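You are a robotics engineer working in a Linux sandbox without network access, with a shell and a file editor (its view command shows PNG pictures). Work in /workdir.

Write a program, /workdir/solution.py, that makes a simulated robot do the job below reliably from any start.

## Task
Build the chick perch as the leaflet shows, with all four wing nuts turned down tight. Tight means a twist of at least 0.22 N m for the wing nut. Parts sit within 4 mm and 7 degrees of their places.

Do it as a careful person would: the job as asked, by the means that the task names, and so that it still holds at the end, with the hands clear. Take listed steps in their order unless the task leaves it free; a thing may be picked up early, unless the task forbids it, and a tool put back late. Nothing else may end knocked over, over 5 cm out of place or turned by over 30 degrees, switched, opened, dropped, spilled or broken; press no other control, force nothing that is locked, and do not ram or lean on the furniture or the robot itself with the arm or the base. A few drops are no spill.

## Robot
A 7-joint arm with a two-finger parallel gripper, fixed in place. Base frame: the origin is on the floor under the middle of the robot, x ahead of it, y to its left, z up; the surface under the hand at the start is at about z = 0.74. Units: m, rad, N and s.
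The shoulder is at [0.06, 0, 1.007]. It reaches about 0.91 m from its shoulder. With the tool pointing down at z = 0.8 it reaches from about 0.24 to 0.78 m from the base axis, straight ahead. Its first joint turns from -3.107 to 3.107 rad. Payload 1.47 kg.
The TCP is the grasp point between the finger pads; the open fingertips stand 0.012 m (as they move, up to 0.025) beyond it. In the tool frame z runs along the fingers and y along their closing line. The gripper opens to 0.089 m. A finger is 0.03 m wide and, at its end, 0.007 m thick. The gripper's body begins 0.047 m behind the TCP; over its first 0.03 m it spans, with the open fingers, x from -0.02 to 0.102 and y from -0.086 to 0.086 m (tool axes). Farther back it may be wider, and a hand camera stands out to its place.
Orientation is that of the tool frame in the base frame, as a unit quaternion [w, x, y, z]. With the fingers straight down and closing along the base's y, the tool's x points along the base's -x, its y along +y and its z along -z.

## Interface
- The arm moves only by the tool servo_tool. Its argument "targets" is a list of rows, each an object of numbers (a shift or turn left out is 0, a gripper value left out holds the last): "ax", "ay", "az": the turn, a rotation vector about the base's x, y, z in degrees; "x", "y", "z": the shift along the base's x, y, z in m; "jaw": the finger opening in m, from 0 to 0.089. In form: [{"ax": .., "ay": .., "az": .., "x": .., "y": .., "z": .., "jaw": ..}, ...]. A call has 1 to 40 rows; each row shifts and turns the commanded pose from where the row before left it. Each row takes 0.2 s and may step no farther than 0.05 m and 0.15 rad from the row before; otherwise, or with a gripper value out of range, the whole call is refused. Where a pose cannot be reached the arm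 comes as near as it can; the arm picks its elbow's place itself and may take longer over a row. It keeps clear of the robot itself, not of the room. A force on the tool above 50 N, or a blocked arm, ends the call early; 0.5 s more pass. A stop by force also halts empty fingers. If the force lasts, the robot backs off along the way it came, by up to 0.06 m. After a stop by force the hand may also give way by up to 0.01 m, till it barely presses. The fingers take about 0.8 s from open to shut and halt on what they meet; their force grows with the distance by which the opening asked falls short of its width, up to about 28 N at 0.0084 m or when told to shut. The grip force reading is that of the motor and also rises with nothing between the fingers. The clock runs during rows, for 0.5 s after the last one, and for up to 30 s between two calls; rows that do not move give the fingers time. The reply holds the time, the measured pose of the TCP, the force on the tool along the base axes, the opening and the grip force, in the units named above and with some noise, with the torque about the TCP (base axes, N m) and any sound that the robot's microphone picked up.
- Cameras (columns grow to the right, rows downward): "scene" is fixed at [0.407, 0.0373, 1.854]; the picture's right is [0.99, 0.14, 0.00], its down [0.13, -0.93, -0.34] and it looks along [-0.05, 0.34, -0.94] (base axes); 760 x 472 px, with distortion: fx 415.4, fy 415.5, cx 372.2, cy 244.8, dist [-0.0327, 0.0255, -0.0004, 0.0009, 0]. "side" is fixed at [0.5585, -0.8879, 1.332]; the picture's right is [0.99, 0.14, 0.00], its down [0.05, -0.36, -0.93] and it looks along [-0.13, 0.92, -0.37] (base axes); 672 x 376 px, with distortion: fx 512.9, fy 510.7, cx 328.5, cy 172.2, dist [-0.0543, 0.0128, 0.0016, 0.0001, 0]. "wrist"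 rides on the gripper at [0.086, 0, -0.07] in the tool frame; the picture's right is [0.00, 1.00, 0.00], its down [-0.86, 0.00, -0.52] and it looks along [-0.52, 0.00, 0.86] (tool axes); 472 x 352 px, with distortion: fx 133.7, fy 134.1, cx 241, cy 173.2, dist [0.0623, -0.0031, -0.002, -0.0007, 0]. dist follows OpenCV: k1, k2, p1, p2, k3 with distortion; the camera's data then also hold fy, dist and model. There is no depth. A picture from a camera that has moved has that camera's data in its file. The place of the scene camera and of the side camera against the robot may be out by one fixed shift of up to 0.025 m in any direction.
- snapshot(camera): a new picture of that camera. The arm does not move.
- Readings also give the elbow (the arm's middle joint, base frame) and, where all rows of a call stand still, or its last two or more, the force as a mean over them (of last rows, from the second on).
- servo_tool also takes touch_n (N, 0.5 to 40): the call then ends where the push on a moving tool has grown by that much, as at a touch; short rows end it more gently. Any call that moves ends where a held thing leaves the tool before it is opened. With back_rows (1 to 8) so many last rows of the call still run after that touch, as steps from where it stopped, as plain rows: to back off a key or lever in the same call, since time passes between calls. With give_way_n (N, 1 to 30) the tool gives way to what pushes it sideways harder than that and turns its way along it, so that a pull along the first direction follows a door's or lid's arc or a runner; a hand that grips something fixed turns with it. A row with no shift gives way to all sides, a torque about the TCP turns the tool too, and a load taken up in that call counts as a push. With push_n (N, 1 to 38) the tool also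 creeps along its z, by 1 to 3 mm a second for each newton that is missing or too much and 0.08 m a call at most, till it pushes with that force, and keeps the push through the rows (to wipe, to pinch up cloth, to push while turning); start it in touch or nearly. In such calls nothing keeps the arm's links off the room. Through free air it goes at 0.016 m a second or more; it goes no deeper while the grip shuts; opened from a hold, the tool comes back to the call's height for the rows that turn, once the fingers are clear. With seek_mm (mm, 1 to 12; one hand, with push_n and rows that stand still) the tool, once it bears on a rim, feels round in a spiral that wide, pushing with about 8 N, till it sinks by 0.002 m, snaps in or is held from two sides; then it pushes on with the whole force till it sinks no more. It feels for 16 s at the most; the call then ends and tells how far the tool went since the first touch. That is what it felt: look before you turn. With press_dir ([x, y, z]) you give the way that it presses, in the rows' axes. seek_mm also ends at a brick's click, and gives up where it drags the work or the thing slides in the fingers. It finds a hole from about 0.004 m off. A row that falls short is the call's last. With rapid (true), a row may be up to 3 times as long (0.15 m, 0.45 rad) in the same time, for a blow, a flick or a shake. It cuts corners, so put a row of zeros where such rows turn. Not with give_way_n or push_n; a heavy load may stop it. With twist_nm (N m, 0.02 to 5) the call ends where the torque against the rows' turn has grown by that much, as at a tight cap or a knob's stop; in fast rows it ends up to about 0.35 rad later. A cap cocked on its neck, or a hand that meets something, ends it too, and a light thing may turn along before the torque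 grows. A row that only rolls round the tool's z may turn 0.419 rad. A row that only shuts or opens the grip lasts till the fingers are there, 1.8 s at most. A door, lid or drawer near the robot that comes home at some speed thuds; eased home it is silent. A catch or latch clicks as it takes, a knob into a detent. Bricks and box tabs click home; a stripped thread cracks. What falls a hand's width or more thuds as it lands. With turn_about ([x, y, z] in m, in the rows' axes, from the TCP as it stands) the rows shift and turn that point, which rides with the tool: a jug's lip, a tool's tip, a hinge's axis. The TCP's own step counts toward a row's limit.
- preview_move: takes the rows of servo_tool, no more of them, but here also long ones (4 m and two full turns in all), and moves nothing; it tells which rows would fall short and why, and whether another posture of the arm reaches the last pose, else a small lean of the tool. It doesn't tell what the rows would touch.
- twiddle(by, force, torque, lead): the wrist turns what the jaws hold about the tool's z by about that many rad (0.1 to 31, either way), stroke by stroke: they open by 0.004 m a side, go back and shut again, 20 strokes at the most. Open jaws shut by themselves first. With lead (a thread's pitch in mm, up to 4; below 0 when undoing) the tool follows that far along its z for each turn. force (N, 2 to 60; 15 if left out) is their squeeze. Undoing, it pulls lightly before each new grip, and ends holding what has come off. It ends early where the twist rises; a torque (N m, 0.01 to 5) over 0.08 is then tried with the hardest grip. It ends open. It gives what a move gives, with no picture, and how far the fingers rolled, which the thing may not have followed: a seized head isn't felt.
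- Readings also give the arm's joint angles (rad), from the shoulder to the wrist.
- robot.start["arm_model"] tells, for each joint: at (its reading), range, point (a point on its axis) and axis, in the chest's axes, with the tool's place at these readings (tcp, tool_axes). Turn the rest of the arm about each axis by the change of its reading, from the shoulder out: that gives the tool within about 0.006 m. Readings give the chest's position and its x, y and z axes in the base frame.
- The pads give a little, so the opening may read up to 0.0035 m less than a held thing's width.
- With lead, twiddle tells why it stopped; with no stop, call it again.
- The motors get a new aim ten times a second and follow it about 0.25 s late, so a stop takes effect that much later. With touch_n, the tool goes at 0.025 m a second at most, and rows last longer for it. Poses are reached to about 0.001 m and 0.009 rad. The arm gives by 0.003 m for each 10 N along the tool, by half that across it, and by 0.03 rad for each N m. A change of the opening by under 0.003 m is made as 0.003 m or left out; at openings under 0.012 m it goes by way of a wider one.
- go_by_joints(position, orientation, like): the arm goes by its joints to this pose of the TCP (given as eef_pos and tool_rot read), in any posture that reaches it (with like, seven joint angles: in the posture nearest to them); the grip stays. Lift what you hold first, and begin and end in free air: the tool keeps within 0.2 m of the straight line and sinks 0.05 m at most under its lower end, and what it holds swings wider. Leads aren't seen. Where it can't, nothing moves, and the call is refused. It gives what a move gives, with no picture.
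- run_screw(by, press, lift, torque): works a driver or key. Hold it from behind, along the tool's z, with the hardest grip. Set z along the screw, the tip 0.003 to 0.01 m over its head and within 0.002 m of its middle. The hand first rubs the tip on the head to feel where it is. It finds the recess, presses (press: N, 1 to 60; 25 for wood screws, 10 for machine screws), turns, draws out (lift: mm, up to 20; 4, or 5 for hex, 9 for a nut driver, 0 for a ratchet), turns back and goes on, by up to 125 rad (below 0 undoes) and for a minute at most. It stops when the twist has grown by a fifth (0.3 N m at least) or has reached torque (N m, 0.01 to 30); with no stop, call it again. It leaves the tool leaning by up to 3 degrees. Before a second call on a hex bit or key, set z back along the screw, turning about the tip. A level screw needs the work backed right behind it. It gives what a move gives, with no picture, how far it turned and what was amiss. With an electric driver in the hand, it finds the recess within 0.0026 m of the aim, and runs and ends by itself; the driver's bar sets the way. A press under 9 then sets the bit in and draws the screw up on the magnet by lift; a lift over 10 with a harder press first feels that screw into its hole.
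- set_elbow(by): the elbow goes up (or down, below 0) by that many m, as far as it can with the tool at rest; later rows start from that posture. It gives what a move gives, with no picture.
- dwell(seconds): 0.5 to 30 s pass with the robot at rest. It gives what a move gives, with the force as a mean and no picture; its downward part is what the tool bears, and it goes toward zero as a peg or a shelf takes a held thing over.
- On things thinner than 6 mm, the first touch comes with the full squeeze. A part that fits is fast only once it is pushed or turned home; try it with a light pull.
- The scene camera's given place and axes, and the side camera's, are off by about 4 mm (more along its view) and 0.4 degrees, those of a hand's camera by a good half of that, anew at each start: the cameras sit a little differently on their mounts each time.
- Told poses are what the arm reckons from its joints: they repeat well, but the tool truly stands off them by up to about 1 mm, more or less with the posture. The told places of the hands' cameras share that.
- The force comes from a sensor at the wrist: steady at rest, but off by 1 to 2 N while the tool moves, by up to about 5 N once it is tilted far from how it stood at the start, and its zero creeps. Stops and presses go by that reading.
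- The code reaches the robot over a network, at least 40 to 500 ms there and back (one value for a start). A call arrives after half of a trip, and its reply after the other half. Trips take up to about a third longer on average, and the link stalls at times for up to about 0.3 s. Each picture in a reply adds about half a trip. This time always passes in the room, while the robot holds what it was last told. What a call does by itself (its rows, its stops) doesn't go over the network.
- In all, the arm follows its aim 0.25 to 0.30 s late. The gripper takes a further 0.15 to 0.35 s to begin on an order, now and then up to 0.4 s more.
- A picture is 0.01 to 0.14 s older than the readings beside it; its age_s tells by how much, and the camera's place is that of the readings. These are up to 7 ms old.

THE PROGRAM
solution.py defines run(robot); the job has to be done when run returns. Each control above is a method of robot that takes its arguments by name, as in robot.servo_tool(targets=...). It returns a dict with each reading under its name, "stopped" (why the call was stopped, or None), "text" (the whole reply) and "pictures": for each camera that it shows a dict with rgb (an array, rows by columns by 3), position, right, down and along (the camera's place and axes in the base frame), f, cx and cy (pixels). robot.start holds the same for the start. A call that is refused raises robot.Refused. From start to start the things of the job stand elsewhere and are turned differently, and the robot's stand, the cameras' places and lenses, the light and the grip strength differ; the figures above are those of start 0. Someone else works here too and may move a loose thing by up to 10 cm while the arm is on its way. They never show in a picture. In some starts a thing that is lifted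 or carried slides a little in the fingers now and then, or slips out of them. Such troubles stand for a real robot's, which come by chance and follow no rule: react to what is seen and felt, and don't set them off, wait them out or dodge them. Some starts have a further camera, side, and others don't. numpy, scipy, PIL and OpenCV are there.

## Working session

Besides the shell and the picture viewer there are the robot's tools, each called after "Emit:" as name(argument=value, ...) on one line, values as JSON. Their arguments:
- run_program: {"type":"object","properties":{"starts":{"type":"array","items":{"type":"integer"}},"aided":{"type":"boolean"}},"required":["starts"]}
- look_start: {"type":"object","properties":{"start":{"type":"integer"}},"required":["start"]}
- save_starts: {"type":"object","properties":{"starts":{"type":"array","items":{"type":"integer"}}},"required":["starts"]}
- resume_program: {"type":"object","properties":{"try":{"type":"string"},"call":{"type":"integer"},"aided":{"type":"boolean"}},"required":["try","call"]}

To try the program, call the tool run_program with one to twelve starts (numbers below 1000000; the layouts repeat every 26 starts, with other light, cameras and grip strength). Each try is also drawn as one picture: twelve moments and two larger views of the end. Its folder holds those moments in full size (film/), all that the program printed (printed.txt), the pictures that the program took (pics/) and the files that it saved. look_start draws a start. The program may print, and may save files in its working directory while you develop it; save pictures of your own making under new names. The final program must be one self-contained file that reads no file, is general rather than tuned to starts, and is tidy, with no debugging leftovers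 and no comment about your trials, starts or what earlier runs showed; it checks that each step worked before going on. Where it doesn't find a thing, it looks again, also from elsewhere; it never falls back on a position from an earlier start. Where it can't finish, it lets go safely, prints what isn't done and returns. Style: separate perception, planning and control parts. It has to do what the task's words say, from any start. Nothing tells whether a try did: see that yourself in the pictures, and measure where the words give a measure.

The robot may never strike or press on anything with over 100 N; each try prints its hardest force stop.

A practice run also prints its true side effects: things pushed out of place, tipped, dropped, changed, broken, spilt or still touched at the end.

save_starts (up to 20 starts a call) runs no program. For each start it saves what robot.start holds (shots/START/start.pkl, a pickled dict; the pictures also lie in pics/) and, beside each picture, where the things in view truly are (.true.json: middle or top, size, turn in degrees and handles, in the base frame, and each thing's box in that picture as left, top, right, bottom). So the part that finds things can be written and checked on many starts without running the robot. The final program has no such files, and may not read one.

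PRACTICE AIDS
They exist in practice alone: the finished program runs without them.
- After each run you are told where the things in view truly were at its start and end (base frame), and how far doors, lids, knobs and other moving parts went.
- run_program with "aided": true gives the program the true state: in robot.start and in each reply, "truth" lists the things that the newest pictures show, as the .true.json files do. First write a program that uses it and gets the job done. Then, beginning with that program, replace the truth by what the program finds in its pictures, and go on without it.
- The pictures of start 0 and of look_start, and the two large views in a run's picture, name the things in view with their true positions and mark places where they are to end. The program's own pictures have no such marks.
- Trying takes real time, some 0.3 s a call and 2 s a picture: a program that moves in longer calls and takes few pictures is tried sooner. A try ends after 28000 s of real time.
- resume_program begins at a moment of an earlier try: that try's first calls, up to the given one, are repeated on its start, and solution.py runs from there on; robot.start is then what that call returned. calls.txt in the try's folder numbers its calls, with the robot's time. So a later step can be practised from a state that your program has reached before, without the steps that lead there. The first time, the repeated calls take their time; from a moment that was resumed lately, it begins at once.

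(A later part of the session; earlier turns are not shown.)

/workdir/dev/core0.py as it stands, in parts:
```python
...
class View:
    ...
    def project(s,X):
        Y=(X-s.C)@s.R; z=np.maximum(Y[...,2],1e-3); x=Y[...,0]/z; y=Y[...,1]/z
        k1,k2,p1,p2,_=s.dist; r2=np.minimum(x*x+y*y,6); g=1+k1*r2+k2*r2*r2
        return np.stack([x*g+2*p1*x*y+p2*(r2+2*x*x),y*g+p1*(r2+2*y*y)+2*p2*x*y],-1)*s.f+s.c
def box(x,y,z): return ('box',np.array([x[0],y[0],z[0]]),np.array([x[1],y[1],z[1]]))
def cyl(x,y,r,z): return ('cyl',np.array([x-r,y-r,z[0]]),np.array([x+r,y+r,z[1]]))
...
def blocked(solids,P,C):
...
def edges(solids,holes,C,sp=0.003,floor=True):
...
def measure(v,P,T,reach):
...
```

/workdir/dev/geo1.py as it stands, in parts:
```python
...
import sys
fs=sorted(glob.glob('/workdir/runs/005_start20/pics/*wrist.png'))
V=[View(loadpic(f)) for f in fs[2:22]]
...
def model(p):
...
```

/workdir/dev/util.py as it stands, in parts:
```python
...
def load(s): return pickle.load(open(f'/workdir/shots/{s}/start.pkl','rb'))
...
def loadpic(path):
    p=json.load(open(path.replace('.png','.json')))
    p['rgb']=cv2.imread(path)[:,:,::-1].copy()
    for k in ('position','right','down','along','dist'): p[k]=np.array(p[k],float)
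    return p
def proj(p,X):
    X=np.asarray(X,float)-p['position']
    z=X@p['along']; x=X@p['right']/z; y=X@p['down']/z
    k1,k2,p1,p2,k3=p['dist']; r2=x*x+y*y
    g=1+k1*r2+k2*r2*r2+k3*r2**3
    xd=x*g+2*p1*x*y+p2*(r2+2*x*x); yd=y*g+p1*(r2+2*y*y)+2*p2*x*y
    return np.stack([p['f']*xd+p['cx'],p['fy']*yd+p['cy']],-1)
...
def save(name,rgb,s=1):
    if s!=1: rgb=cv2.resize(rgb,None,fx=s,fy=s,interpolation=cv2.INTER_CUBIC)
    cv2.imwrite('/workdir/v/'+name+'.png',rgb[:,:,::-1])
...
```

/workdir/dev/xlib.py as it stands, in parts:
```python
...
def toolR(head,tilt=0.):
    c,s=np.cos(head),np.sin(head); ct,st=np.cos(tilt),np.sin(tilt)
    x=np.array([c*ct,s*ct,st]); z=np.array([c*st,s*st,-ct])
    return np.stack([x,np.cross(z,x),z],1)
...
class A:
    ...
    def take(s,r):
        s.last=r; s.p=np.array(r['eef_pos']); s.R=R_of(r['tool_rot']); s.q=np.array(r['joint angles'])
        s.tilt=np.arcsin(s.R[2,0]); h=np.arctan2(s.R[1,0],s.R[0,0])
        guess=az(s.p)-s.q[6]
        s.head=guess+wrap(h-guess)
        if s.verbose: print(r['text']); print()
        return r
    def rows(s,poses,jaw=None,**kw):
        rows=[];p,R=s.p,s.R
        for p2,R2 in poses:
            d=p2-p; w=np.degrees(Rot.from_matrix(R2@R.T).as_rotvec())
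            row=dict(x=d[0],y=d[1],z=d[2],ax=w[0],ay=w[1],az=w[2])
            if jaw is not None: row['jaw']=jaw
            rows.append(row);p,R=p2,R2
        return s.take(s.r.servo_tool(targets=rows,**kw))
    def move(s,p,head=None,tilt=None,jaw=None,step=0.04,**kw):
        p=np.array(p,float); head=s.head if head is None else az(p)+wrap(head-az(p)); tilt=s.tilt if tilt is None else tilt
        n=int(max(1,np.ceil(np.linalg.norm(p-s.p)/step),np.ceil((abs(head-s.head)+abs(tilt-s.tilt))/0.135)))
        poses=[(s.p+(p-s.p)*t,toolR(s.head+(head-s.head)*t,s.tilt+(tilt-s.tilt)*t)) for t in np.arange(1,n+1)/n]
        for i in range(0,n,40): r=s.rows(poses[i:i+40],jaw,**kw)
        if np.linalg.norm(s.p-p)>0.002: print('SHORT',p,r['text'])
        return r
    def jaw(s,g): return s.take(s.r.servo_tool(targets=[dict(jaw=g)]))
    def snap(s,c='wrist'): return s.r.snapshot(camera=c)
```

View /workdir/v/a.png

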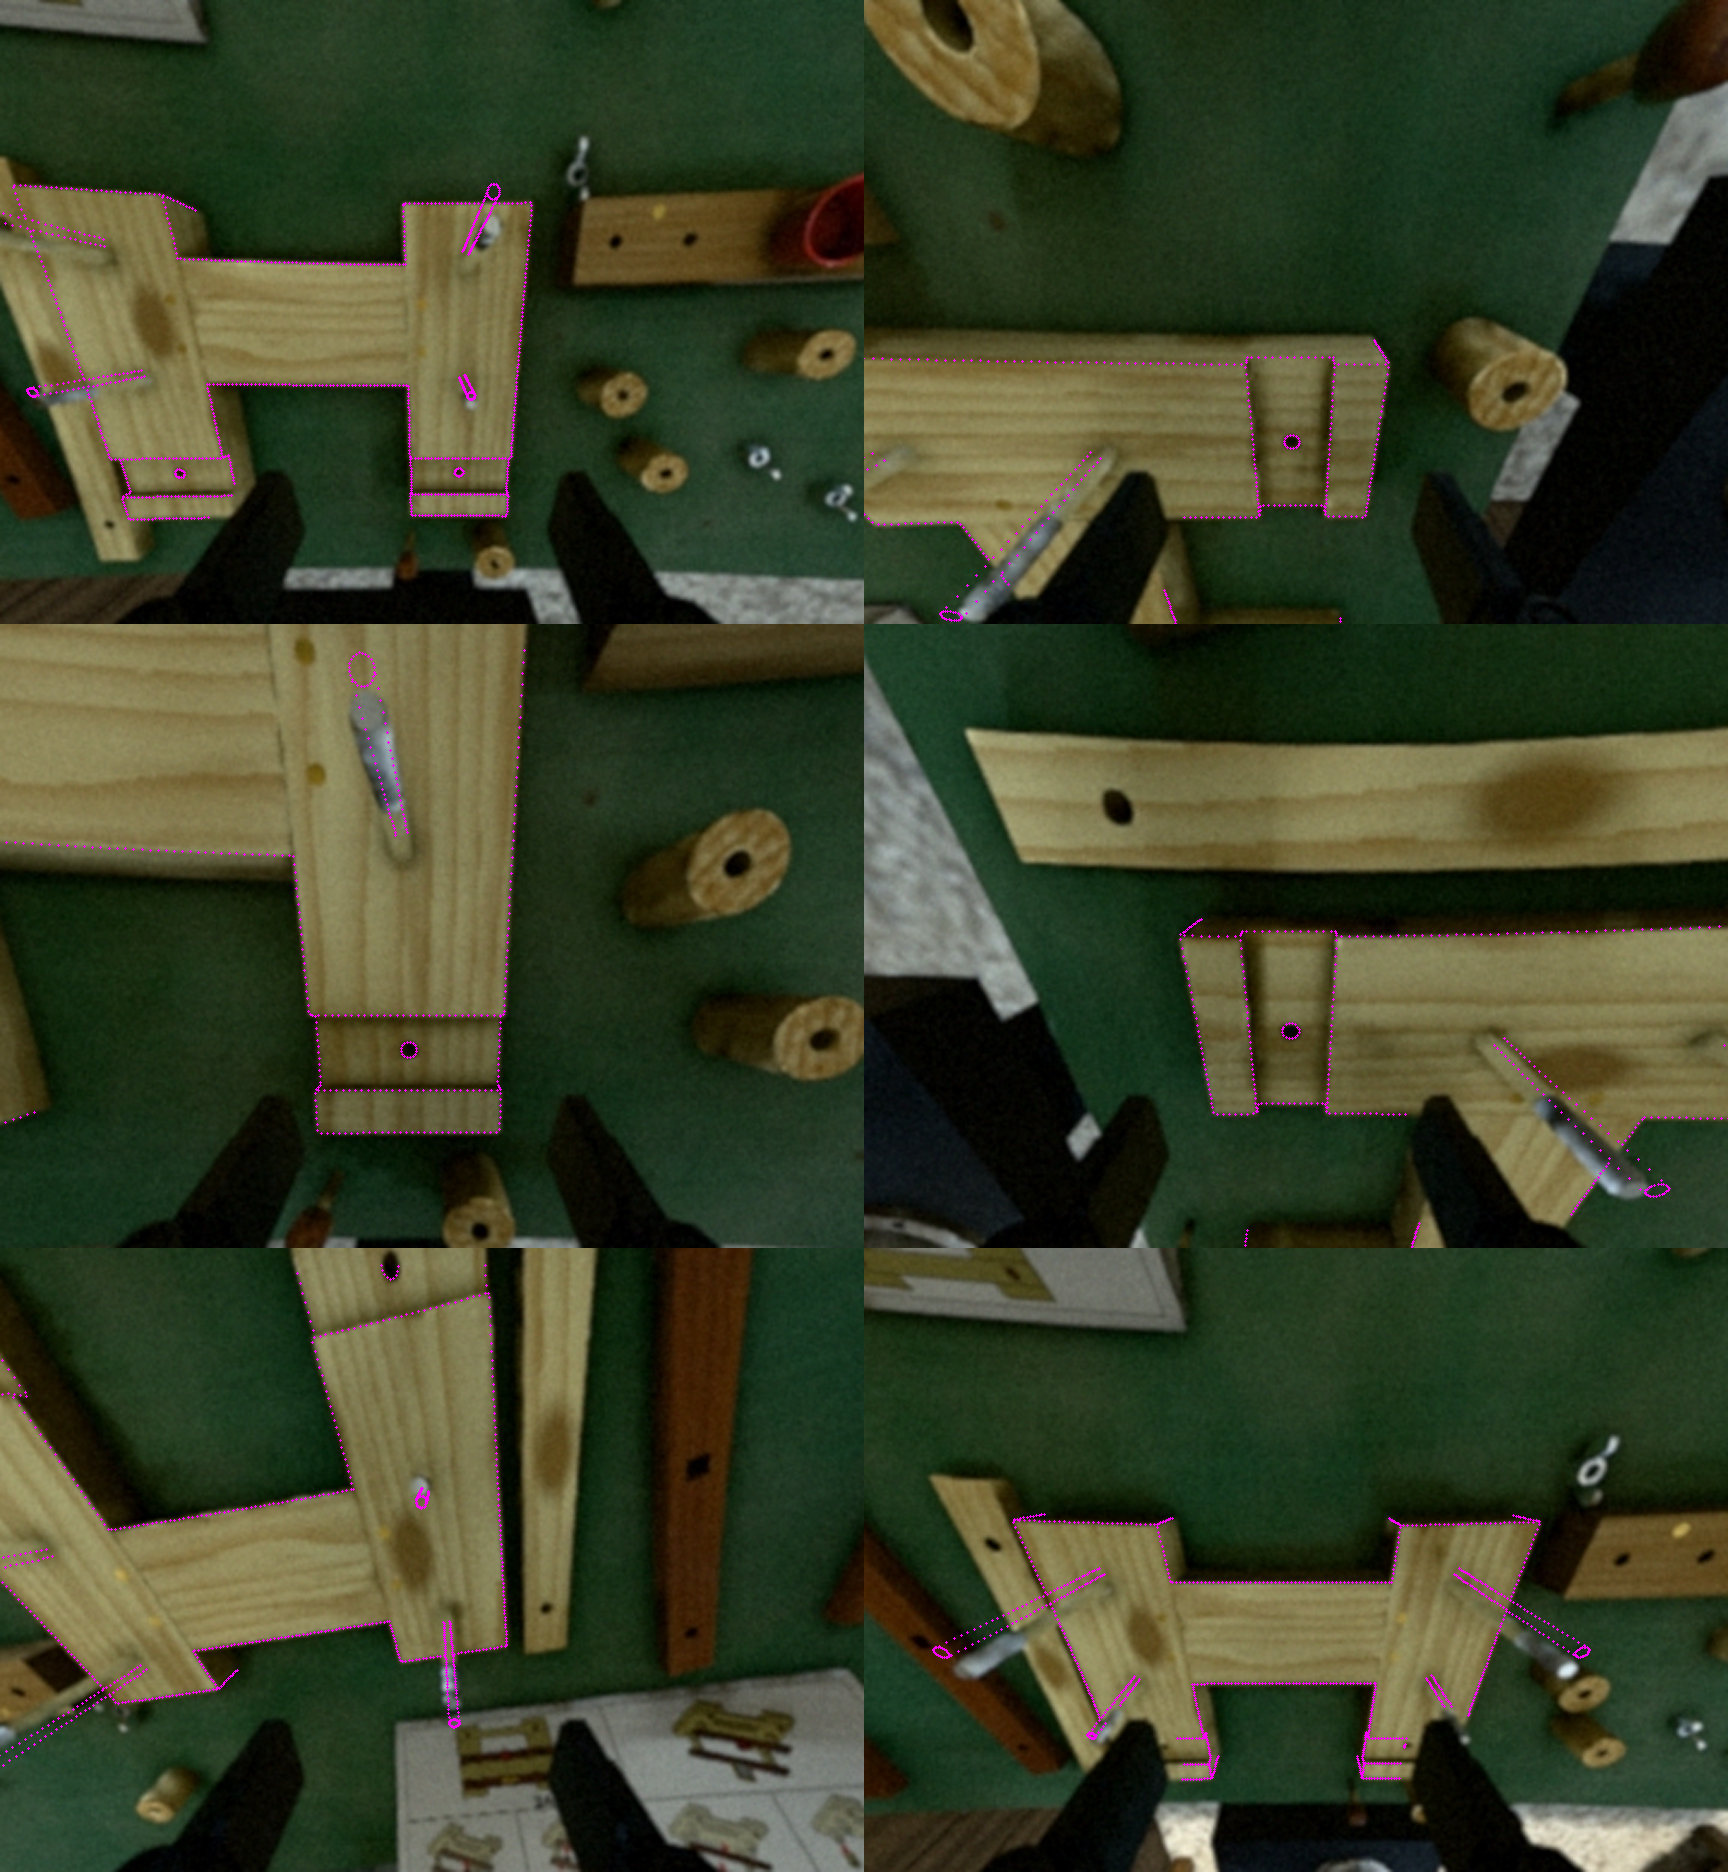

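```bash
cd /workdir/dev; cat > geo2.py <<'E'
from util import *
from core0 import *
fs=sorted(glob.glob('/workdir/runs/005_start20/pics/*wrist.png'))
m=np.load('p1.npy')[:6]
V=[View(loadpic(f),m) for f in fs]
gm=np.mean([loadpic(f)['rgb'].max(2)<45 for f in fs[1:27]],0)>0.7
gm=cv2.morphologyEx(gm.astype(np.uint8),cv2.MORPH_OPEN,np.ones((3,3))); gm[275:]=1; gm=cv2.dilate(gm,np.ones((11,11)))
def fit(model,d0,views,sched,zmin=0.745,bias=0.15,extra=[]):
  names=list(d0);p=np.array([d0[k] for k in names],float); M=lambda p:model(dict(zip(names,p)))
  for reach in sched:
    S,H=M(p);obs=[]
    for v in [V[i] for i in views]:
        P,T,O,ids=edges(S,H,v.C)
        uv=v.project(P);ok=~blocked(S+extra,P+O*3e-4,v.C)&(uv>6).all(1)&(uv<[465,345]).all(1)&(P[:,2]>zmin)&(((P-v.C)@v.R)[:,2]>0.03)&(np.linalg.norm(P-v.C,axis=1)<0.24)
        ok[ok]&=gm[uv[ok,1].astype(int),uv[ok,0].astype(int)]==0
        if ok.sum()<5: continue
        tg,n,g,sg=measure(v,P[ok],T[ok],reach);obs.append((v,ok,tg,n,g,sg))
    def res(p):
        S,H=M(p);return np.concatenate([((v.project(edges(S,H,v.C)[0][ok])-tg)*n).sum(1)-bias*sg for v,ok,tg,n,g,sg in obs])
    g=np.concatenate([o[4] for o in obs]); r=res(p); J=np.stack([(res(p+np.eye(len(p))[k]*1e-7)-r)/1e-7 for k in range(len(p))],1); d=np.zeros(len(p))
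    for it in range(8):
        e=r+J@d;w=np.clip(g/25,0,1)**2/(1+(e/(0.3*reach))**2)**2
        d=-np.linalg.solve(J.T@(J*w[:,None])+np.eye(len(p))*1e3,J.T@(w*r))
    p=p+d
  print(len(r),np.median(abs(e[g>20])).round(2),{k:round(float(x),4) for k,x in zip(names,p)})
  return M(p)
def show(items,name='a',s=5,w=100,h=100,cols=4):
    ims=[]
    for (S,H),k in items:
        v=V[k];P,T,O,ids=edges(S,H,v.C);ok=~blocked(S,P+O*3e-4,v.C);uv=v.project(P[ok]);c=(np.median(uv,0)-[w/2,h/2]).round()
        im=cv2.warpAffine(np.clip(v.rgb*1.5,0,255).astype(np.uint8),np.array([[s,0,-c[0]*s],[0,s,-c[1]*s]],float),(w*s,h*s),flags=cv2.INTER_CUBIC)
        for u in uv: cv2.circle(im,tuple(((u-c)*s).round().astype(int)),1,(255,0,255),-1)
        ims.append(im)
    while len(ims)%cols: ims.append(ims[0]*0)
    save(name,np.vstack([np.hstack(ims[i:i+cols]) for i in range(0,len(ims),cols)]))
if __name__=='__main__':
    it=[]
    for x,y,t in ((0.466,0.2246,0.855),(0.466,-0.0254,0.855),(0.551,0.2246,0.90),(0.551,-0.0254,0.90)):
        m=fit(lambda d:([cyl(d['x'],d['y'],d['r'],(0.78,d['t']))],[]),dict(x=x,y=y,r=0.003,t=t),range(2,22),(3,3,2,2,1.5),zmin=t-0.028); it.append(m)
    sh=[(it[1],11),(it[0],14),(it[2],17),(it[3],21)]
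    m=fit(lambda d:([box((d['x0'],d['x1']),(d['y0'],d['y1']),(0.74,d['t']))],[(d['hx'],d['h1'],d['hr'],d['t']),(d['hx'],d['h2'],d['hr'],d['t'])]),dict(x0=0.5425,x1=0.5875,y0=-0.35,y1=-0.11,t=0.778,hx=0.565,h1=-0.14,h2=-0.185,hr=0.004),[2,3,6,7,19,20,21,22,23,24,25,26],(5,4,3,2,1.5,1.5),extra=[cyl(0.565,-0.25,0.026,(0.779,0.808)),box((0.535,0.595),(-0.333,-0.317),(0.779,0.852))])
    m=fit(lambda d:([cyl(d['x'],d['y'],d['r'],(0.78,d['t']))],[]),dict(x=0.565,y=-0.25,r=0.023,t=0.806),[3,6,21,22,23,24,25,26],(3,2,1.5,1.5),zmin=0.803);sh+=[(m,6),(m,21)]
    m=fit(lambda d:([box((d['x0'],d['x1']),(d['y0'],d['y1']),(d['b'],d['t']))],[]),dict(x0=0.537,x1=0.593,y0=-0.33,y1=-0.32,b=0.778,t=0.85),[22,23,24,25,26],(3,2,1.5,1.5));sh+=[(m,22),(m,23)]
    for x,y in((0.291,-0.06),(0.456,-0.153),(0.387,-0.199),(0.485,-0.29)):
        m=fit(lambda d:([cyl(d['x'],d['y'],d['r'],(0.74,d['t']))],[(d['x'],d['y'],d['h'],d['t'])]),dict(x=x,y=y,r=0.0175,t=0.785,h=0.005),range(2,27),(3,2,1.5,1.5),zmin=0.76)
        if x<0.3: sh+=[(m,9),(m,10)]
    for x,y in((0.292,0.023),(0.284,-0.15)):
        m=fit(lambda d:([cyl(d['x'],d['y'],d['r'],(d['b'],d['t'])),cyl(d['x'],d['y'],d['s'],(0.74,d['b']))],[]),dict(x=x,y=y,r=0.0095,t=0.795,b=0.775,s=0.004),range(2,27),(3,2,1.5,1.5))
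        sh+=[(m,9 if y>0 else 13-1)]
    show(sh,s=4)
E
time python3 geo2.py
```

```text
228 0.34 {'x': 0.466, 'y': 0.2246, 'r': 0.0027, 't': 0.8483}
240 0.59 {'x': 0.4656, 'y': -0.0262, 'r': 0.0023, 't': 0.8544}
143 0.5 {'x': 0.5487, 'y': 0.2255, 'r': 0.0025, 't': 0.9022}
160 0.47 {'x': 0.5501, 'y': -0.0263, 'r': 0.0032, 't': 0.897}
506 0.16 {'x0': 0.5396, 'x1': 0.5919, 'y0': -0.3503, 'y1': -0.1127, 't': 0.78, 'hx': 0.5658, 'h1': -0.1389, 'h2': -0.1806, 'hr': 0.004}
126 0.39 {'x': 0.5668, 'y': -0.2487, 'r': 0.0217, 't': 0.8058}
505 0.19 {'x0': 0.5382, 'x1': 0.593, 'y0': -0.3311, 'y1': -0.3198, 'b': 0.7776, 't': 0.85}
228 0.25 {'x': 0.2923, 'y': -0.0603, 'r': 0.0177, 't': 0.784, 'h': 0.0046}
255 0.3 {'x': 0.4565, 'y': -0.1536, 'r': 0.0176, 't': 0.7837, 'h': 0.0047}
218 0.34 {'x': 0.3884, 'y': -0.1994, 'r': 0.0175, 't': 0.7837, 'h': 0.0047}
210 0.21 {'x': 0.4859, 'y': -0.2907, 'r': 0.0175, 't': 0.7842, 'h': 0.0046}
162 0.18 {'x': 0.2929, 'y': 0.0241, 'r': 0.0097, 't': 0.7948, 'b': 0.7776, 's': 0.0041}
131 0.1 {'x': 0.2846, 'y': -0.1496, 'r': 0.0092, 't': 0.7927, 'b': 0.7789, 's': 0.0041}
real	0m1.534s
user	0m1.559s
sys	0m0.141s
```

View /workdir/v/a.png

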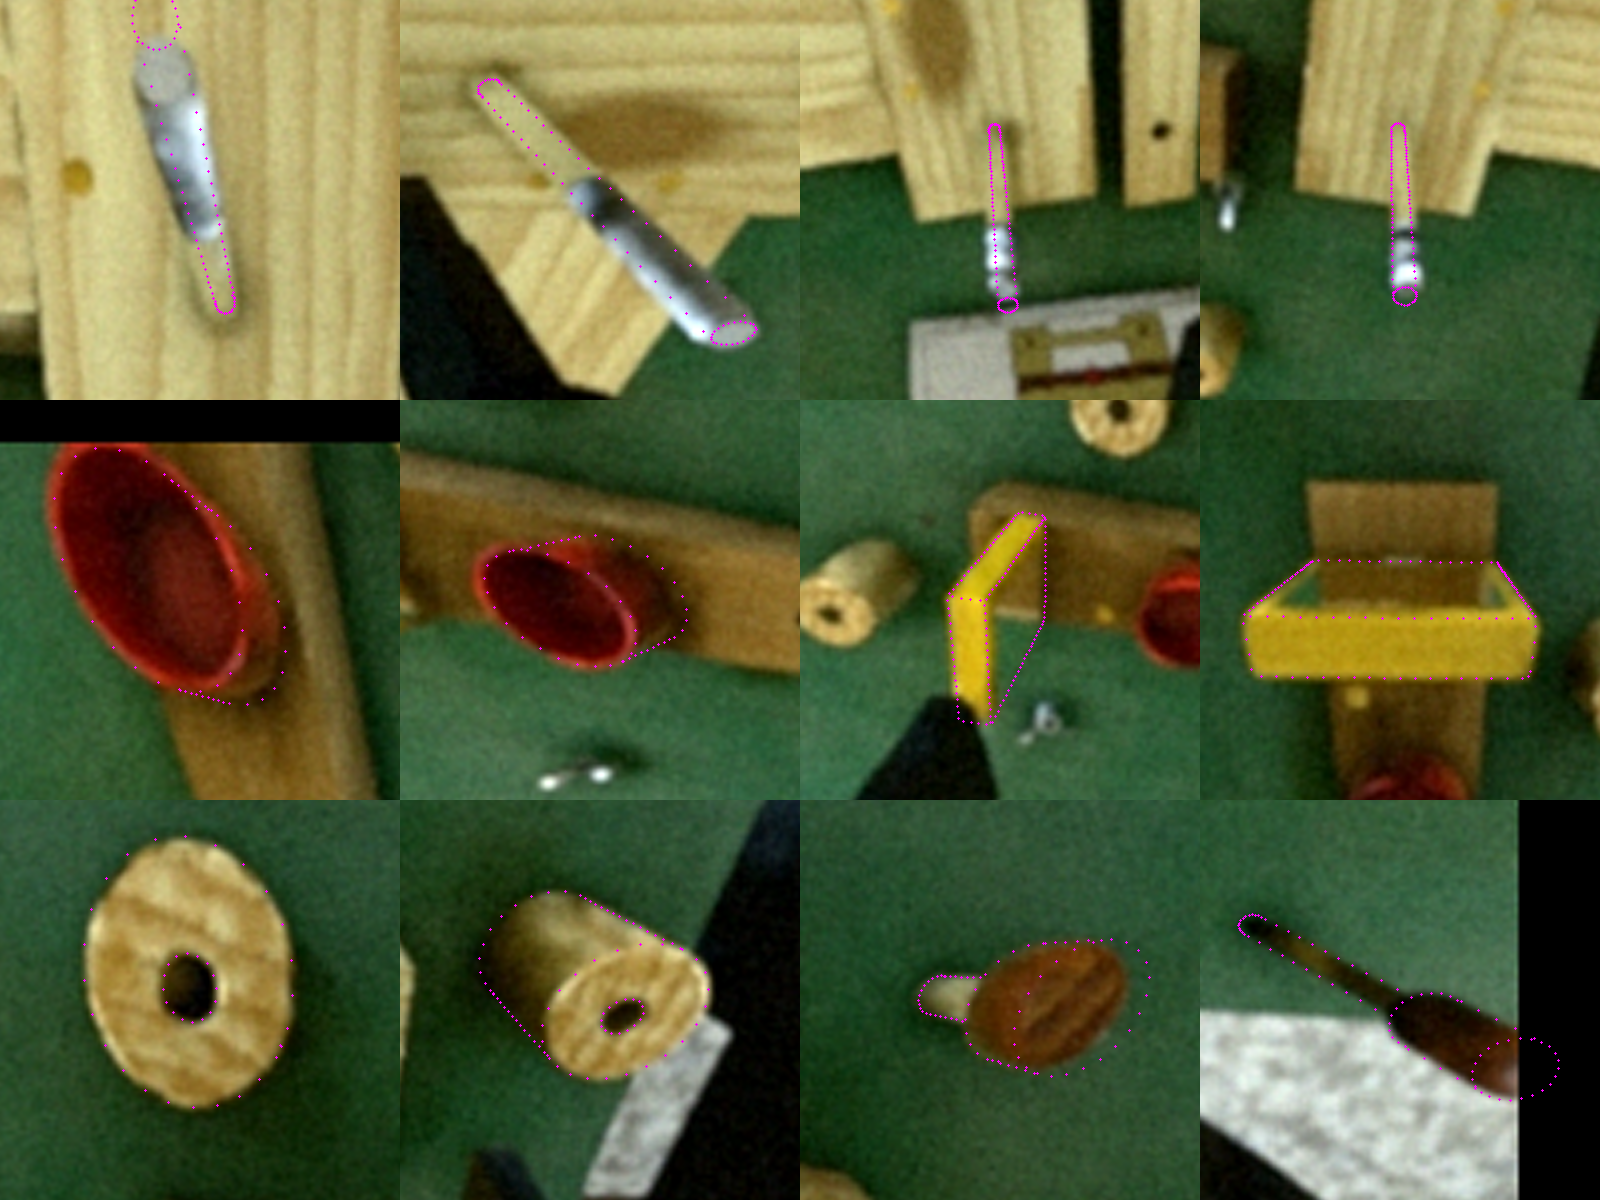

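```bash
cd /workdir/dev; cat xlib.py > ../solution.py; cat >> ../solution.py <<'E'
def run(robot):
    a=A(robot); D=np.radians
    f=open('log.txt','w')
    def L(*x): print(*x,file=f,flush=True)
    def err(p,h): return np.round((a.p-p)*1000,1),np.round(np.degrees(Rot.from_matrix(a.R@toolR(h).T).as_rotvec()),2),a.last['clock'],a.last['contact_force']
    for p,h in (([0.4,-0.3,0.9],0),([0.62,-0.2,0.95],0.5),([0.38,0.1,0.85],-1.0)):
        p=np.array(p); a.move([p[0],p[1],0.98],h,0); a.move(p,h,0); L('move',*err(p,h))
        for i in range(3): a.take(robot.servo_tool(targets=[{}])); L(' zero',*err(p,h))
        for i in range(2): a.take(robot.dwell(seconds=1)); L(' dwell',*err(p,h))
        for i in range(4): a.move(p,h,0); L(' corr',*err(p,h))
        for i in range(6): a.take(robot.servo_tool(targets=[{'x':0.0003}])); L(' x.3',*err(p,h))
        for i in range(4): a.take(robot.servo_tool(targets=[{'z':-0.002}])); L(' z-2',*err(p,h))
        for i in range(3): a.take(robot.servo_tool(targets=[{'z':-0.001}]*3,touch_n=3)); L(' z-3t',*err(p,h))
        a.move([p[0],p[1],0.98],h,0)
    for g in (0.089,0.06,0.035,0.018,0.0):
        a.move([0.38,0.1,0.80],0,0,jaw=g); a.jaw(g); a.move([0.38,0.1,0.775],0,0); a.move([0.38,0.1,0.745],0,0,step=0.001,touch_n=3); L('table',g,a.last['finger_gap'],a.p,a.last['contact_force'],a.last['stopped'],a.last['clock'])
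    L(a.last['text'])
    for x,y,t in ((0.466,0.2246,0.86),(0.466,-0.0254,0.86),(0.551,0.2246,0.905),(0.551,-0.0254,0.905)):
        a.move([a.p[0],a.p[1],0.95]); a.move([x,y,0.95]); a.move([x,y,t+0.028]); a.move([x,y,t+0.005],step=0.001,touch_n=3); L('bolt',a.p,a.last['contact_force'],a.last['stopped'])
    a.move([a.p[0],a.p[1],1.0]); a.move([0.25,-0.45,1.0],0,0)
    al=np.array(robot.start['pictures']['side']['along']); h=np.arctan2(al[1],al[0])
    Rb=toolR(h,-np.arcsin(-al[2]))
    a.move([0.25,-0.43,1.0],h-np.pi/2,0)
    for k in (1,2,3):
        R=Rb@Rot.from_rotvec([0,0,k*np.pi/2]).as_matrix(); w=Rot.from_matrix(R@a.R.T).as_rotvec(); R0=a.R
        a.rows([(np.array([0.25,-0.43,1.0]),Rot.from_rotvec(w*t).as_matrix()@R0) for t in np.arange(1,15)/14])
        for g in (0.089,0.04,0.0) if k<3 else (0.025,):
            a.jaw(g); a.snap('side'); a.snap('wrist'); L(k,g,a.p,a.last['tool_rot'])
    print('.'*10)
E
```

```text
(no output)
```

Emit:
run_program(starts=[20], aided=true)

```text
start 20: the program ran to its end; ended at 205 s after 138 calls; force stops 0; side effects: none; picture: runs/006_start20/film.png
truly, at the start (base frame, m): pale rail middle [0.446, 0.307, 0.749], turned 0.0 degrees; stained rail middle [0.492, 0.398, 0.749], turned 12.0 degrees; stained rail middle [0.464, 0.55, 0.749], turned 0.0 degrees; round spacer middle [0.387, -0.199, 0.762], turned -27.0 degrees; round spacer middle [0.485, -0.29, 0.762], turned -45.0 degrees; round spacer middle [0.601, -0.412, 0.762], turned 136.0 degrees; round spacer middle [0.291, -0.06, 0.762], turned 51.0 degrees; round spacer middle [0.456, -0.153, 0.762], turned -76.0 degrees; round spacer middle [0.723, -0.115, 0.762], turned 80.0 degrees; wooden peg middle [0.292, 0.023, 0.767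], turned -56.0 degrees; wooden peg middle [0.284, -0.15, 0.767], turned 43.0 degrees; treat cup middle [0.565, -0.25, 0.784], turned -90.0 degrees; small mirror middle [0.565, -0.325, 0.806], turned 0.0 degrees; wing nut middle [0.69, -0.322, 0.75], turned 111.0 degrees; wing nut middle [0.347, -0.381, 0.75], turned 24.0 degrees; wing nut middle [0.615, -0.109, 0.75], turned -169.0 degrees
truly, at the end (base frame, m): pale rail middle [0.446, 0.307, 0.749], turned 0.0 degrees; stained rail middle [0.492, 0.398, 0.749], turned 12.0 degrees; stained rail middle [0.464, 0.55, 0.749], turned 0.0 degrees; round spacer middle [0.387, -0.199, 0.762], turned -27.0 degrees; round spacer middle [0.485, -0.29, 0.762], turned -45.0 degrees; round spacer middle [0.601, -0.412, 0.762], turned 136.0 degrees; round spacer middle [0.291, -0.06, 0.762], turned 51.0 degrees; round spacer middle [0.456, -0.153, 0.762], turned -76.0 degrees; round spacer middle [0.723, -0.115, 0.762], turned 80.0 degrees; wooden peg middle [0.292, 0.023, 0.767], turned -56.0 degrees; wooden peg middle [0.284, -0.15, 0.767], turned 43.0 degrees; treat cup middle [0.565, -0.25, 0.784], turned -90.0 degrees; small mirror middle [0.565, -0.325, 0.806], turned 0.0 degrees; wing nut middle [0.69, -0.322, 0.75], turned 111.0 degrees; wing nut middle [0.347, -0.381, 0.75], turned 24.0 degrees; wing nut middle [0.615, -0.109, 0.75], turned -169.0 degrees
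6  0.2246 0.865 ] clock: 142.0
eef_pos: [0.4659, 0.2239, 0.8725]
tool_rot: [-0.001, 1.0, 0.001, -0.002]
contact_force: [0.2, -1.0, 0.6]
wrist_torque: [0.12, 0.07, 0.02]
finger_gap: 0.0
gripper_force: 22.1
joint angles: [0.112, 0.112, 0.398, 2.206, -0.054, 0.833, 0.543]
elbow: [0.138, 0.0293, 1.293]
joints allow a turn about the tool's z of: [2.443, -3.665]
chest position: [-0.0001, 0.0, 1.0072]
chest axes: [[1.0, 0.0, 0.0], [0.0, 1.0, 0.0], [0.0, 0.0, 1.0]]
stopped in row 19: the force on the tool changed by as much as was asked; the commanded pose now lies on the row's line, as far along as the tool got
SHORT [ 0.466  -0.0254  0.865 ] clock: 151.7
eef_pos: [0.4668, -0.0247, 0.8725]
tool_rot: [0.001, 1.0, 0.001, -0.001]
contact_force: [0.4, -0.6, 0.6]
wrist_torque: [0.1, 0.09, 0.01]
finger_gap: 0.0
gripper_force: 22.5
joint angles: [-0.126, -0.068, 0.066, 2.412, 0.003, 0.799, -0.065]
elbow: [0.0918, -0.0012, 1.303]
joints allow a turn about the tool's z of: [3.142, -2.967]
chest position: [-0.0001, 0.0, 1.0072]
chest axes: [[1.0, 0.0, 0.0], [0.0, 1.0, 0.0], [0.0, 0.0, 1.0]]
stopped in row 18: the force on the tool changed by as much as was asked; the commanded pose now lies on the row's line, as far along as the tool got
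SHORT [0.551  0.2246 0.91  ] clock: 160.8
eef_pos: [0.5507, 0.2243, 0.9174]
tool_rot: [-0.003, 1.0, 0.001, -0.002]
contact_force: [0.1, -0.7, 0.5]
wrist_torque: [0.08, 0.06, 0.01]
finger_gap: 0.0
gripper_force: 22.4
joint angles: [0.152, 0.286, 0.304, 1.838, -0.091, 1.031, 0.489]
elbow: [0.187, 0.0348, 1.2741]
joints allow a turn about the tool's z of: [2.618, -4.014]
chest position: [-0.0001, 0.0, 1.0072]
chest axes: [[1.0, 0.0, 0.0], [0.0, 1.0, 0.0], [0.0, 0.0, 1.0]]
stopped in row 19: the force on the tool changed by as much as was asked; the commanded pose now lies on the row's line, as far along as the tool got
SHORT [ 0.551  -0.0254  0.91  ] clock: 169.5
eef_pos: [0.5516, -0.0256, 0.9175]
tool_rot: [0.0, 1.0, 0.001, 0.0]
contact_force: [0.3, -0.5, 0.7]
wrist_torque: [0.08, 0.11, 0.01]
finger_gap: 0.0
gripper_force: 22.5
joint angles: [-0.141, 0.126, 0.093, 2.039, -0.016, 0.977, -0.042]
elbow: [0.148, -0.008, 1.2911]
joints allow a turn about the tool's z of: [3.142, -2.967]
chest position: [-0.0001, 0.0, 1.0072]
chest axes: [[1.0, 0.0, 0.0], [0.0, 1.0, 0.0], [0.0, 0.0, 1.0]]
stopped in row 19: the force on the tool changed by as much as was asked; the commanded pose now lies on the row's line, as far along as the tool got
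..........
```

```bash
cd /workdir; cat runs/006*/log.txt
```

```text
move [0.1 0.1 0.3] [-0.34  0.23  0.  ] 6.7 [0.3, -0.6, -0.3]
 zero [0.1 0.4 0.4] [-0.34  0.11  0.  ] 7.7 [0.4, -0.3, 0.0]
 zero [0.1 0.4 0.4] [-0.34  0.11  0.  ] 8.7 [0.4, -0.4, -0.2]
 zero [0.1 0.4 0.4] [-0.34  0.11  0.  ] 9.7 [0.3, -0.6, -0.2]
 dwell [0.1 0.4 0.4] [-0.34  0.11  0.  ] 11.5 [0.4, -0.3, -0.1]
 dwell [0.1 0.4 0.4] [-0.34  0.11  0.  ] 13.2 [0.5, -0.4, -0.2]
 corr [ 0.  -0.6  0.3] [0.23 0.11 0.  ] 14.2 [0.3, -0.2, 0.1]
 corr [-0.3  0.8 -0.5] [-0.34 -0.34  0.11] 15.2 [0.2, -0.5, 0.3]
 corr [-0.2 -0.5  0.1] [0.23 0.11 0.11] 16.2 [0.3, -0.4, -0.3]
 corr [0.1 0.5 0.2] [0.23 0.11 0.11] 17.3 [0.2, -0.5, 0.0]
 x.3 [0.  0.4 0.3] [0.23 0.11 0.11] 18.3 [0.3, -0.4, -0.1]
 x.3 [1.1 0.3 0.1] [0.23 0.11 0.11] 19.3 [0.3, -0.3, 0.1]
 x.3 [1.  0.3 0.1] [0.23 0.11 0.  ] 20.3 [0.4, -0.4, 0.0]
 x.3 [1.  0.2 0.1] [0.23 0.11 0.  ] 21.4 [0.4, -0.3, 0.0]
 x.3 [1.9 0.3 0.4] [0.23 0.11 0.11] 22.4 [0.6, -0.4, -0.3]
 x.3 [1.8 0.2 0.3] [0.23 0.11 0.  ] 23.4 [0.5, -0.3, -0.2]
 z-2 [ 2.1  0.2 -2. ] [0.23 0.11 0.  ] 24.4 [0.5, -0.4, -0.2]
 z-2 [ 2.   0.4 -4. ] [0.23 0.11 0.  ] 25.4 [0.5, -0.6, 0.0]
 z-2 [ 1.9  0.3 -6.1] [0.23 0.11 0.  ] 26.4 [0.4, -0.7, 0.0]
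 z-2 [ 1.9  0.2 -7.9] [0.23 0.11 0.  ] 27.4 [0.3, -0.5, 0.4]
 z-3t [  2.    0.2 -10.7] [0.23 0.11 0.  ] 28.8 [0.2, 0.0, 0.1]
 z-3t [  2.3   0.3 -14.2] [0.23 0.11 0.  ] 30.2 [0.2, -0.2, 0.0]
 z-3t [  2.1   0.1 -16.8] [0.23 0.11 0.  ] 31.6 [0.2, -0.2, 0.0]
move [-0.5  0.4 -0.4] [-0.22 -0.06 -0.16] 36.4 [0.6, -0.4, -0.4]
 zero [-0.5  0.1  0.2] [-0.22 -0.06 -0.16] 37.4 [0.5, -0.6, -0.3]
 zero [-0.5  0.1  0. ] [-0.22 -0.06 -0.16] 38.4 [0.5, -0.2, 0.0]
 zero [-0.5  0.1  0.1] [-0.22 -0.06 -0.16] 39.4 [0.7, -0.4, -0.1]
 dwell [-0.5  0.1  0.1] [-0.22 -0.06 -0.16] 41.1 [0.6, -0.5, -0.1]
 dwell [-0.5  0.1  0.1] [-0.22 -0.06 -0.16] 42.9 [0.6, -0.5, 0.0]
 corr [-0.5  0.1  0.1] [-0.22 -0.06 -0.16] 43.9 [0.6, -0.4, -0.2]
 corr [ 0.5  0.2 -0.1] [0.36 0.45 0.31] 44.9 [0.3, -0.3, -0.3]
 corr [ 0.7 -0.5 -0.2] [-0.3  -0.2  -0.16] 45.9 [0.4, 0.0, -0.2]
 corr [-0.8  0.5  0.2] [ 0.25 -0.05 -0.16] 46.9 [0.4, -0.2, -0.2]
 x.3 [-0.8  0.3  0.2] [ 0.25 -0.05 -0.16] 47.9 [0.5, -0.4, -0.1]
 x.3 [ 0.1  0.2 -0.1] [ 0.25 -0.05 -0.16] 48.9 [0.2, -0.2, -0.2]
 x.3 [0.2 0.2 0.1] [ 0.25 -0.05 -0.16] 49.9 [0.5, -0.3, -0.3]
 x.3 [0.3 0.2 0.1] [ 0.25 -0.05 -0.16] 50.9 [0.4, -0.2, -0.3]
 x.3 [0.2 0.2 0.1] [ 0.25 -0.05 -0.16] 51.9 [0.4, -0.5, -0.2]
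 x.3 [1.1 0.2 0.1] [ 0.25 -0.05 -0.16] 52.9 [0.4, -0.2, -0.3]
 z-2 [ 1.2  0.1 -2. ] [ 0.25 -0.05 -0.16] 53.9 [0.5, -0.1, -0.3]
 z-2 [ 1.2  0.1 -4.2] [ 0.25 -0.05 -0.16] 54.9 [0.1, -0.4, -0.3]
 z-2 [ 1.4  0.  -6.2] [ 0.25 -0.05 -0.16] 55.9 [0.2, -0.4, -0.2]
 z-2 [ 1.1  0.1 -8.4] [ 0.25 -0.05 -0.16] 57.0 [0.2, -0.2, -0.3]
 z-3t [  1.1   0.2 -11. ] [ 0.25 -0.05 -0.16] 58.4 [0.5, -0.4, -0.2]
 z-3t [  1.5   0.2 -14.2] [ 0.25 -0.05 -0.16] 59.8 [0.3, -0.2, 0.2]
 z-3t [  1.2   0.1 -17. ] [ 0.25 -0.05 -0.16] 61.2 [0.4, -0.1, -0.1]
move [-0.5  0.1 -0.3] [ 0.16  0.3  -0.09] 67.3 [0.0, -0.5, 0.0]
 zero [-0.4  0.2  0. ] [ 0.11  0.2  -0.09] 68.3 [0.1, -0.3, -0.1]
 zero [-0.3  0.2  0. ] [ 0.11  0.2  -0.09] 69.3 [0.2, -0.3, 0.2]
 zero [-0.3  0.2  0. ] [ 0.11  0.2  -0.09] 70.3 [0.0, -0.3, 0.1]
 dwell [-0.3  0.2  0. ] [ 0.11  0.2  -0.09] 72.0 [0.2, -0.3, 0.1]
 dwell [-0.3  0.2  0. ] [ 0.11  0.2  -0.09] 73.8 [0.3, -0.3, 0.1]
 corr [ 0.7 -0.7  0.2] [ 0.11  0.2  -0.09] 74.8 [0.6, -0.5, 0.0]
 corr [-0.5  0.4  0.1] [-0.32 -0.35 -0.09] 75.8 [0.5, -0.7, -0.1]
 corr [-0.4  0.5  0.2] [ 0.11  0.2  -0.09] 76.8 [0.4, -0.6, 0.1]
 corr [ 0.2 -0.6 -0.3] [ 0.09 -0.31  0.07] 77.8 [0.2, -0.6, 0.0]
 x.3 [ 0.1 -0.6 -0.5] [ 0.19 -0.37  0.07] 78.8 [0.4, -0.2, -0.1]
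 x.3 [ 1.2 -0.7 -0.3] [ 0.19 -0.37  0.07] 79.8 [0.4, -0.3, -0.1]
 x.3 [ 1.  -0.7 -0.3] [ 0.19 -0.37  0.07] 80.8 [0.4, -0.3, 0.0]
 x.3 [ 1.1 -0.7 -0.3] [ 0.19 -0.37  0.07] 81.8 [0.3, -0.3, 0.1]
 x.3 [ 2.2 -0.7 -0.4] [ 0.19 -0.37  0.07] 82.8 [0.4, -0.4, -0.1]
 x.3 [ 2.  -0.6 -0.5] [ 0.19 -0.37  0.07] 83.8 [0.2, -0.4, 0.0]
 z-2 [ 2.  -0.8 -2.4] [ 0.09 -0.31  0.07] 84.8 [0.2, -0.4, 0.0]
 z-2 [ 1.8 -0.7 -4.7] [ 0.09 -0.31  0.07] 85.8 [0.3, -0.3, 0.1]
 z-2 [ 2.  -0.9 -6.7] [ 0.09 -0.31  0.07] 86.8 [0.5, -0.3, 0.0]
 z-2 [ 2.3 -1.  -8.7] [ 0.09 -0.31  0.07] 87.8 [0.6, -0.4, -0.4]
 z-3t [  2.2  -0.8 -11.8] [ 0.09 -0.31  0.07] 89.2 [0.2, -0.5, 0.1]
 z-3t [  2.3  -0.8 -15.1] [ 0.19 -0.37  0.07] 90.6 [0.7, -0.7, 0.1]
 z-3t [  2.1  -0.8 -17.9] [ 0.09 -0.31  0.07] 92.0 [0.4, -0.3, 0.4]
table 0.089 0.0887 [0.3801 0.1002 0.7522] [0.3, -0.7, 0.2] stopped in row 25: the force on the tool changed by as much as was asked; the commanded pose now lies on the row's line, as far along as the tool got 103.8
table 0.06 0.0598 [0.3804 0.1001 0.7612] [0.8, -0.5, 0.6] stopped in row 16: the force on the tool changed by as much as was asked; the commanded pose now lies on the row's line, as far along as the tool got 111.5
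table 0.035 0.0347 [0.3797 0.1001 0.7644] [0.5, -0.7, 0.1] stopped in row 13: the force on the tool changed by as much as was asked; the commanded pose now lies on the row's line, as far along as the tool got 118.3
table 0.018 0.018 [0.3801 0.1003 0.7653] [0.7, -0.7, 0.5] stopped in row 12: the force on the tool changed by as much as was asked; the commanded pose now lies on the row's line, as far along as the tool got 125.1
table 0.0 0.0 [0.3805 0.0996 0.7644] [0.7, -0.5, 0.4] stopped in row 13: the force on the tool changed by as much as was asked; the commanded pose now lies on the row's line, as far along as the tool got 132.0
clock: 132.0
eef_pos: [0.3805, 0.0996, 0.7644]
tool_rot: [0.003, 1.0, 0.002, 0.0]
contact_force: [0.7, -0.5, 0.4]
wrist_torque: [0.08, 0.08, 0.01]
finger_gap: 0.0
gripper_force: 22.6
joint angles: [0.023, 0.021, 0.278, 2.731, -0.03, 0.391, 0.325]
elbow: [0.116, 0.0159, 1.2989]
joints allow a turn about the tool's z of: [2.618, -3.316]
chest position: [-0.0001, 0.0, 1.0072]
chest axes: [[1.0, 0.0, 0.0], [0.0, 1.0, 0.0], [0.0, 0.0, 1.0]]
stopped in row 13: the force on the tool changed by as much as was asked; the commanded pose now lies on the row's line, as far along as the tool got
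bolt [0.4659 0.2239 0.8725] [0.2, -1.0, 0.6] stopped in row 19: the force on the tool changed by as much as was asked; the commanded pose now lies on the row's line, as far along as the tool got
bolt [ 0.4668 -0.0247  0.8725] [0.4, -0.6, 0.6] stopped in row 18: the force on the tool changed by as much as was asked; the commanded pose now lies on the row's line, as far along as the tool got
bolt [0.5507 0.2243 0.9174] [0.1, -0.7, 0.5] stopped in row 19: the force on the tool changed by as much as was asked; the commanded pose now lies on the row's line, as far along as the tool got
bolt [ 0.5516 -0.0256  0.9175] [0.3, -0.5, 0.7] stopped in row 19: the force on the tool changed by as much as was asked; the commanded pose now lies on the row's line, as far along as the tool got
1 0.089 [ 0.25   -0.4305  1.0008] [0.239, 0.919, -0.304, -0.079]
1 0.04 [ 0.25   -0.4305  1.0008] [0.239, 0.919, -0.304, -0.079]
1 0.0 [ 0.2501 -0.4305  1.0008] [0.239, 0.919, -0.304, -0.079]
2 0.089 [ 0.2492 -0.4295  0.9995] [-0.227, -0.436, 0.863, -0.114]
2 0.04 [ 0.2492 -0.4295  0.9995] [-0.227, -0.436, 0.863, -0.114]
2 0.0 [ 0.2492 -0.4295  0.9995] [-0.227, -0.436, 0.863, -0.114]
3 0.025 [ 0.2501 -0.4299  1.0001] [-0.077, 0.305, 0.918, -0.241]
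```

```bash
cd /workdir/dev; python3 - <<'E'
from util import *
from scipy.spatial.transform import Rotation as Rot
fs=sorted(glob.glob('/workdir/runs/006_start20/pics/*side.png'))[1:]
poses=[([0.25,-0.4305,1.0008],[0.239,0.919,-0.304,-0.079])]*3+[([0.2492,-0.4295,0.9995],[-0.227,-0.436,0.863,-0.114])]*3+[([0.2501,-0.4299,1.0001],[-0.077,0.305,0.918,-0.241])]
ims=[]
for i in (0,3,4,5):
    p=loadpic(fs[i]); t,q=poses[i]; R=Rot.from_quat(q[1:]+q[:1]).as_matrix()
    ax=0 if abs(R[:,0]@p['along'])<0.5 else 1
    res=0.0003; us=np.arange(-0.12,0.135,res); zs=np.arange(-0.17,0.045,res); U,Z=np.meshgrid(us,zs)
    X=t+U[...,None]*R[:,ax]+Z[...,None]*R[:,2]; uv=proj(p,X).astype(np.float32)
    im=cv2.remap(p['rgb'],uv[...,0],uv[...,1],cv2.INTER_CUBIC); im=(255*(im/255.)**0.55).astype(np.uint8)
    for u in np.arange(-0.12,0.135,0.02):
        x=int((u+0.12)/res); cv2.line(im,(x,0),(x,im.shape[0]),(255,0,255),1); cv2.putText(im,str(int(round(u*1000))),(x+2,15),0,0.5,(255,255,0),1)
    for z in np.arange(-0.16,0.045,0.02):
        y=int((z+0.17)/res); cv2.line(im,(0,y),(im.shape[1],y),(255,0,255),1); cv2.putText(im,str(int(round(z*1000))),(2,y-2),0,0.5,(255,255,0),1)
    ims.append(im)
save('a',np.vstack([np.hstack(ims[:2]),np.hstack(ims[2:])]))
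E
```

```text
(no output)
```

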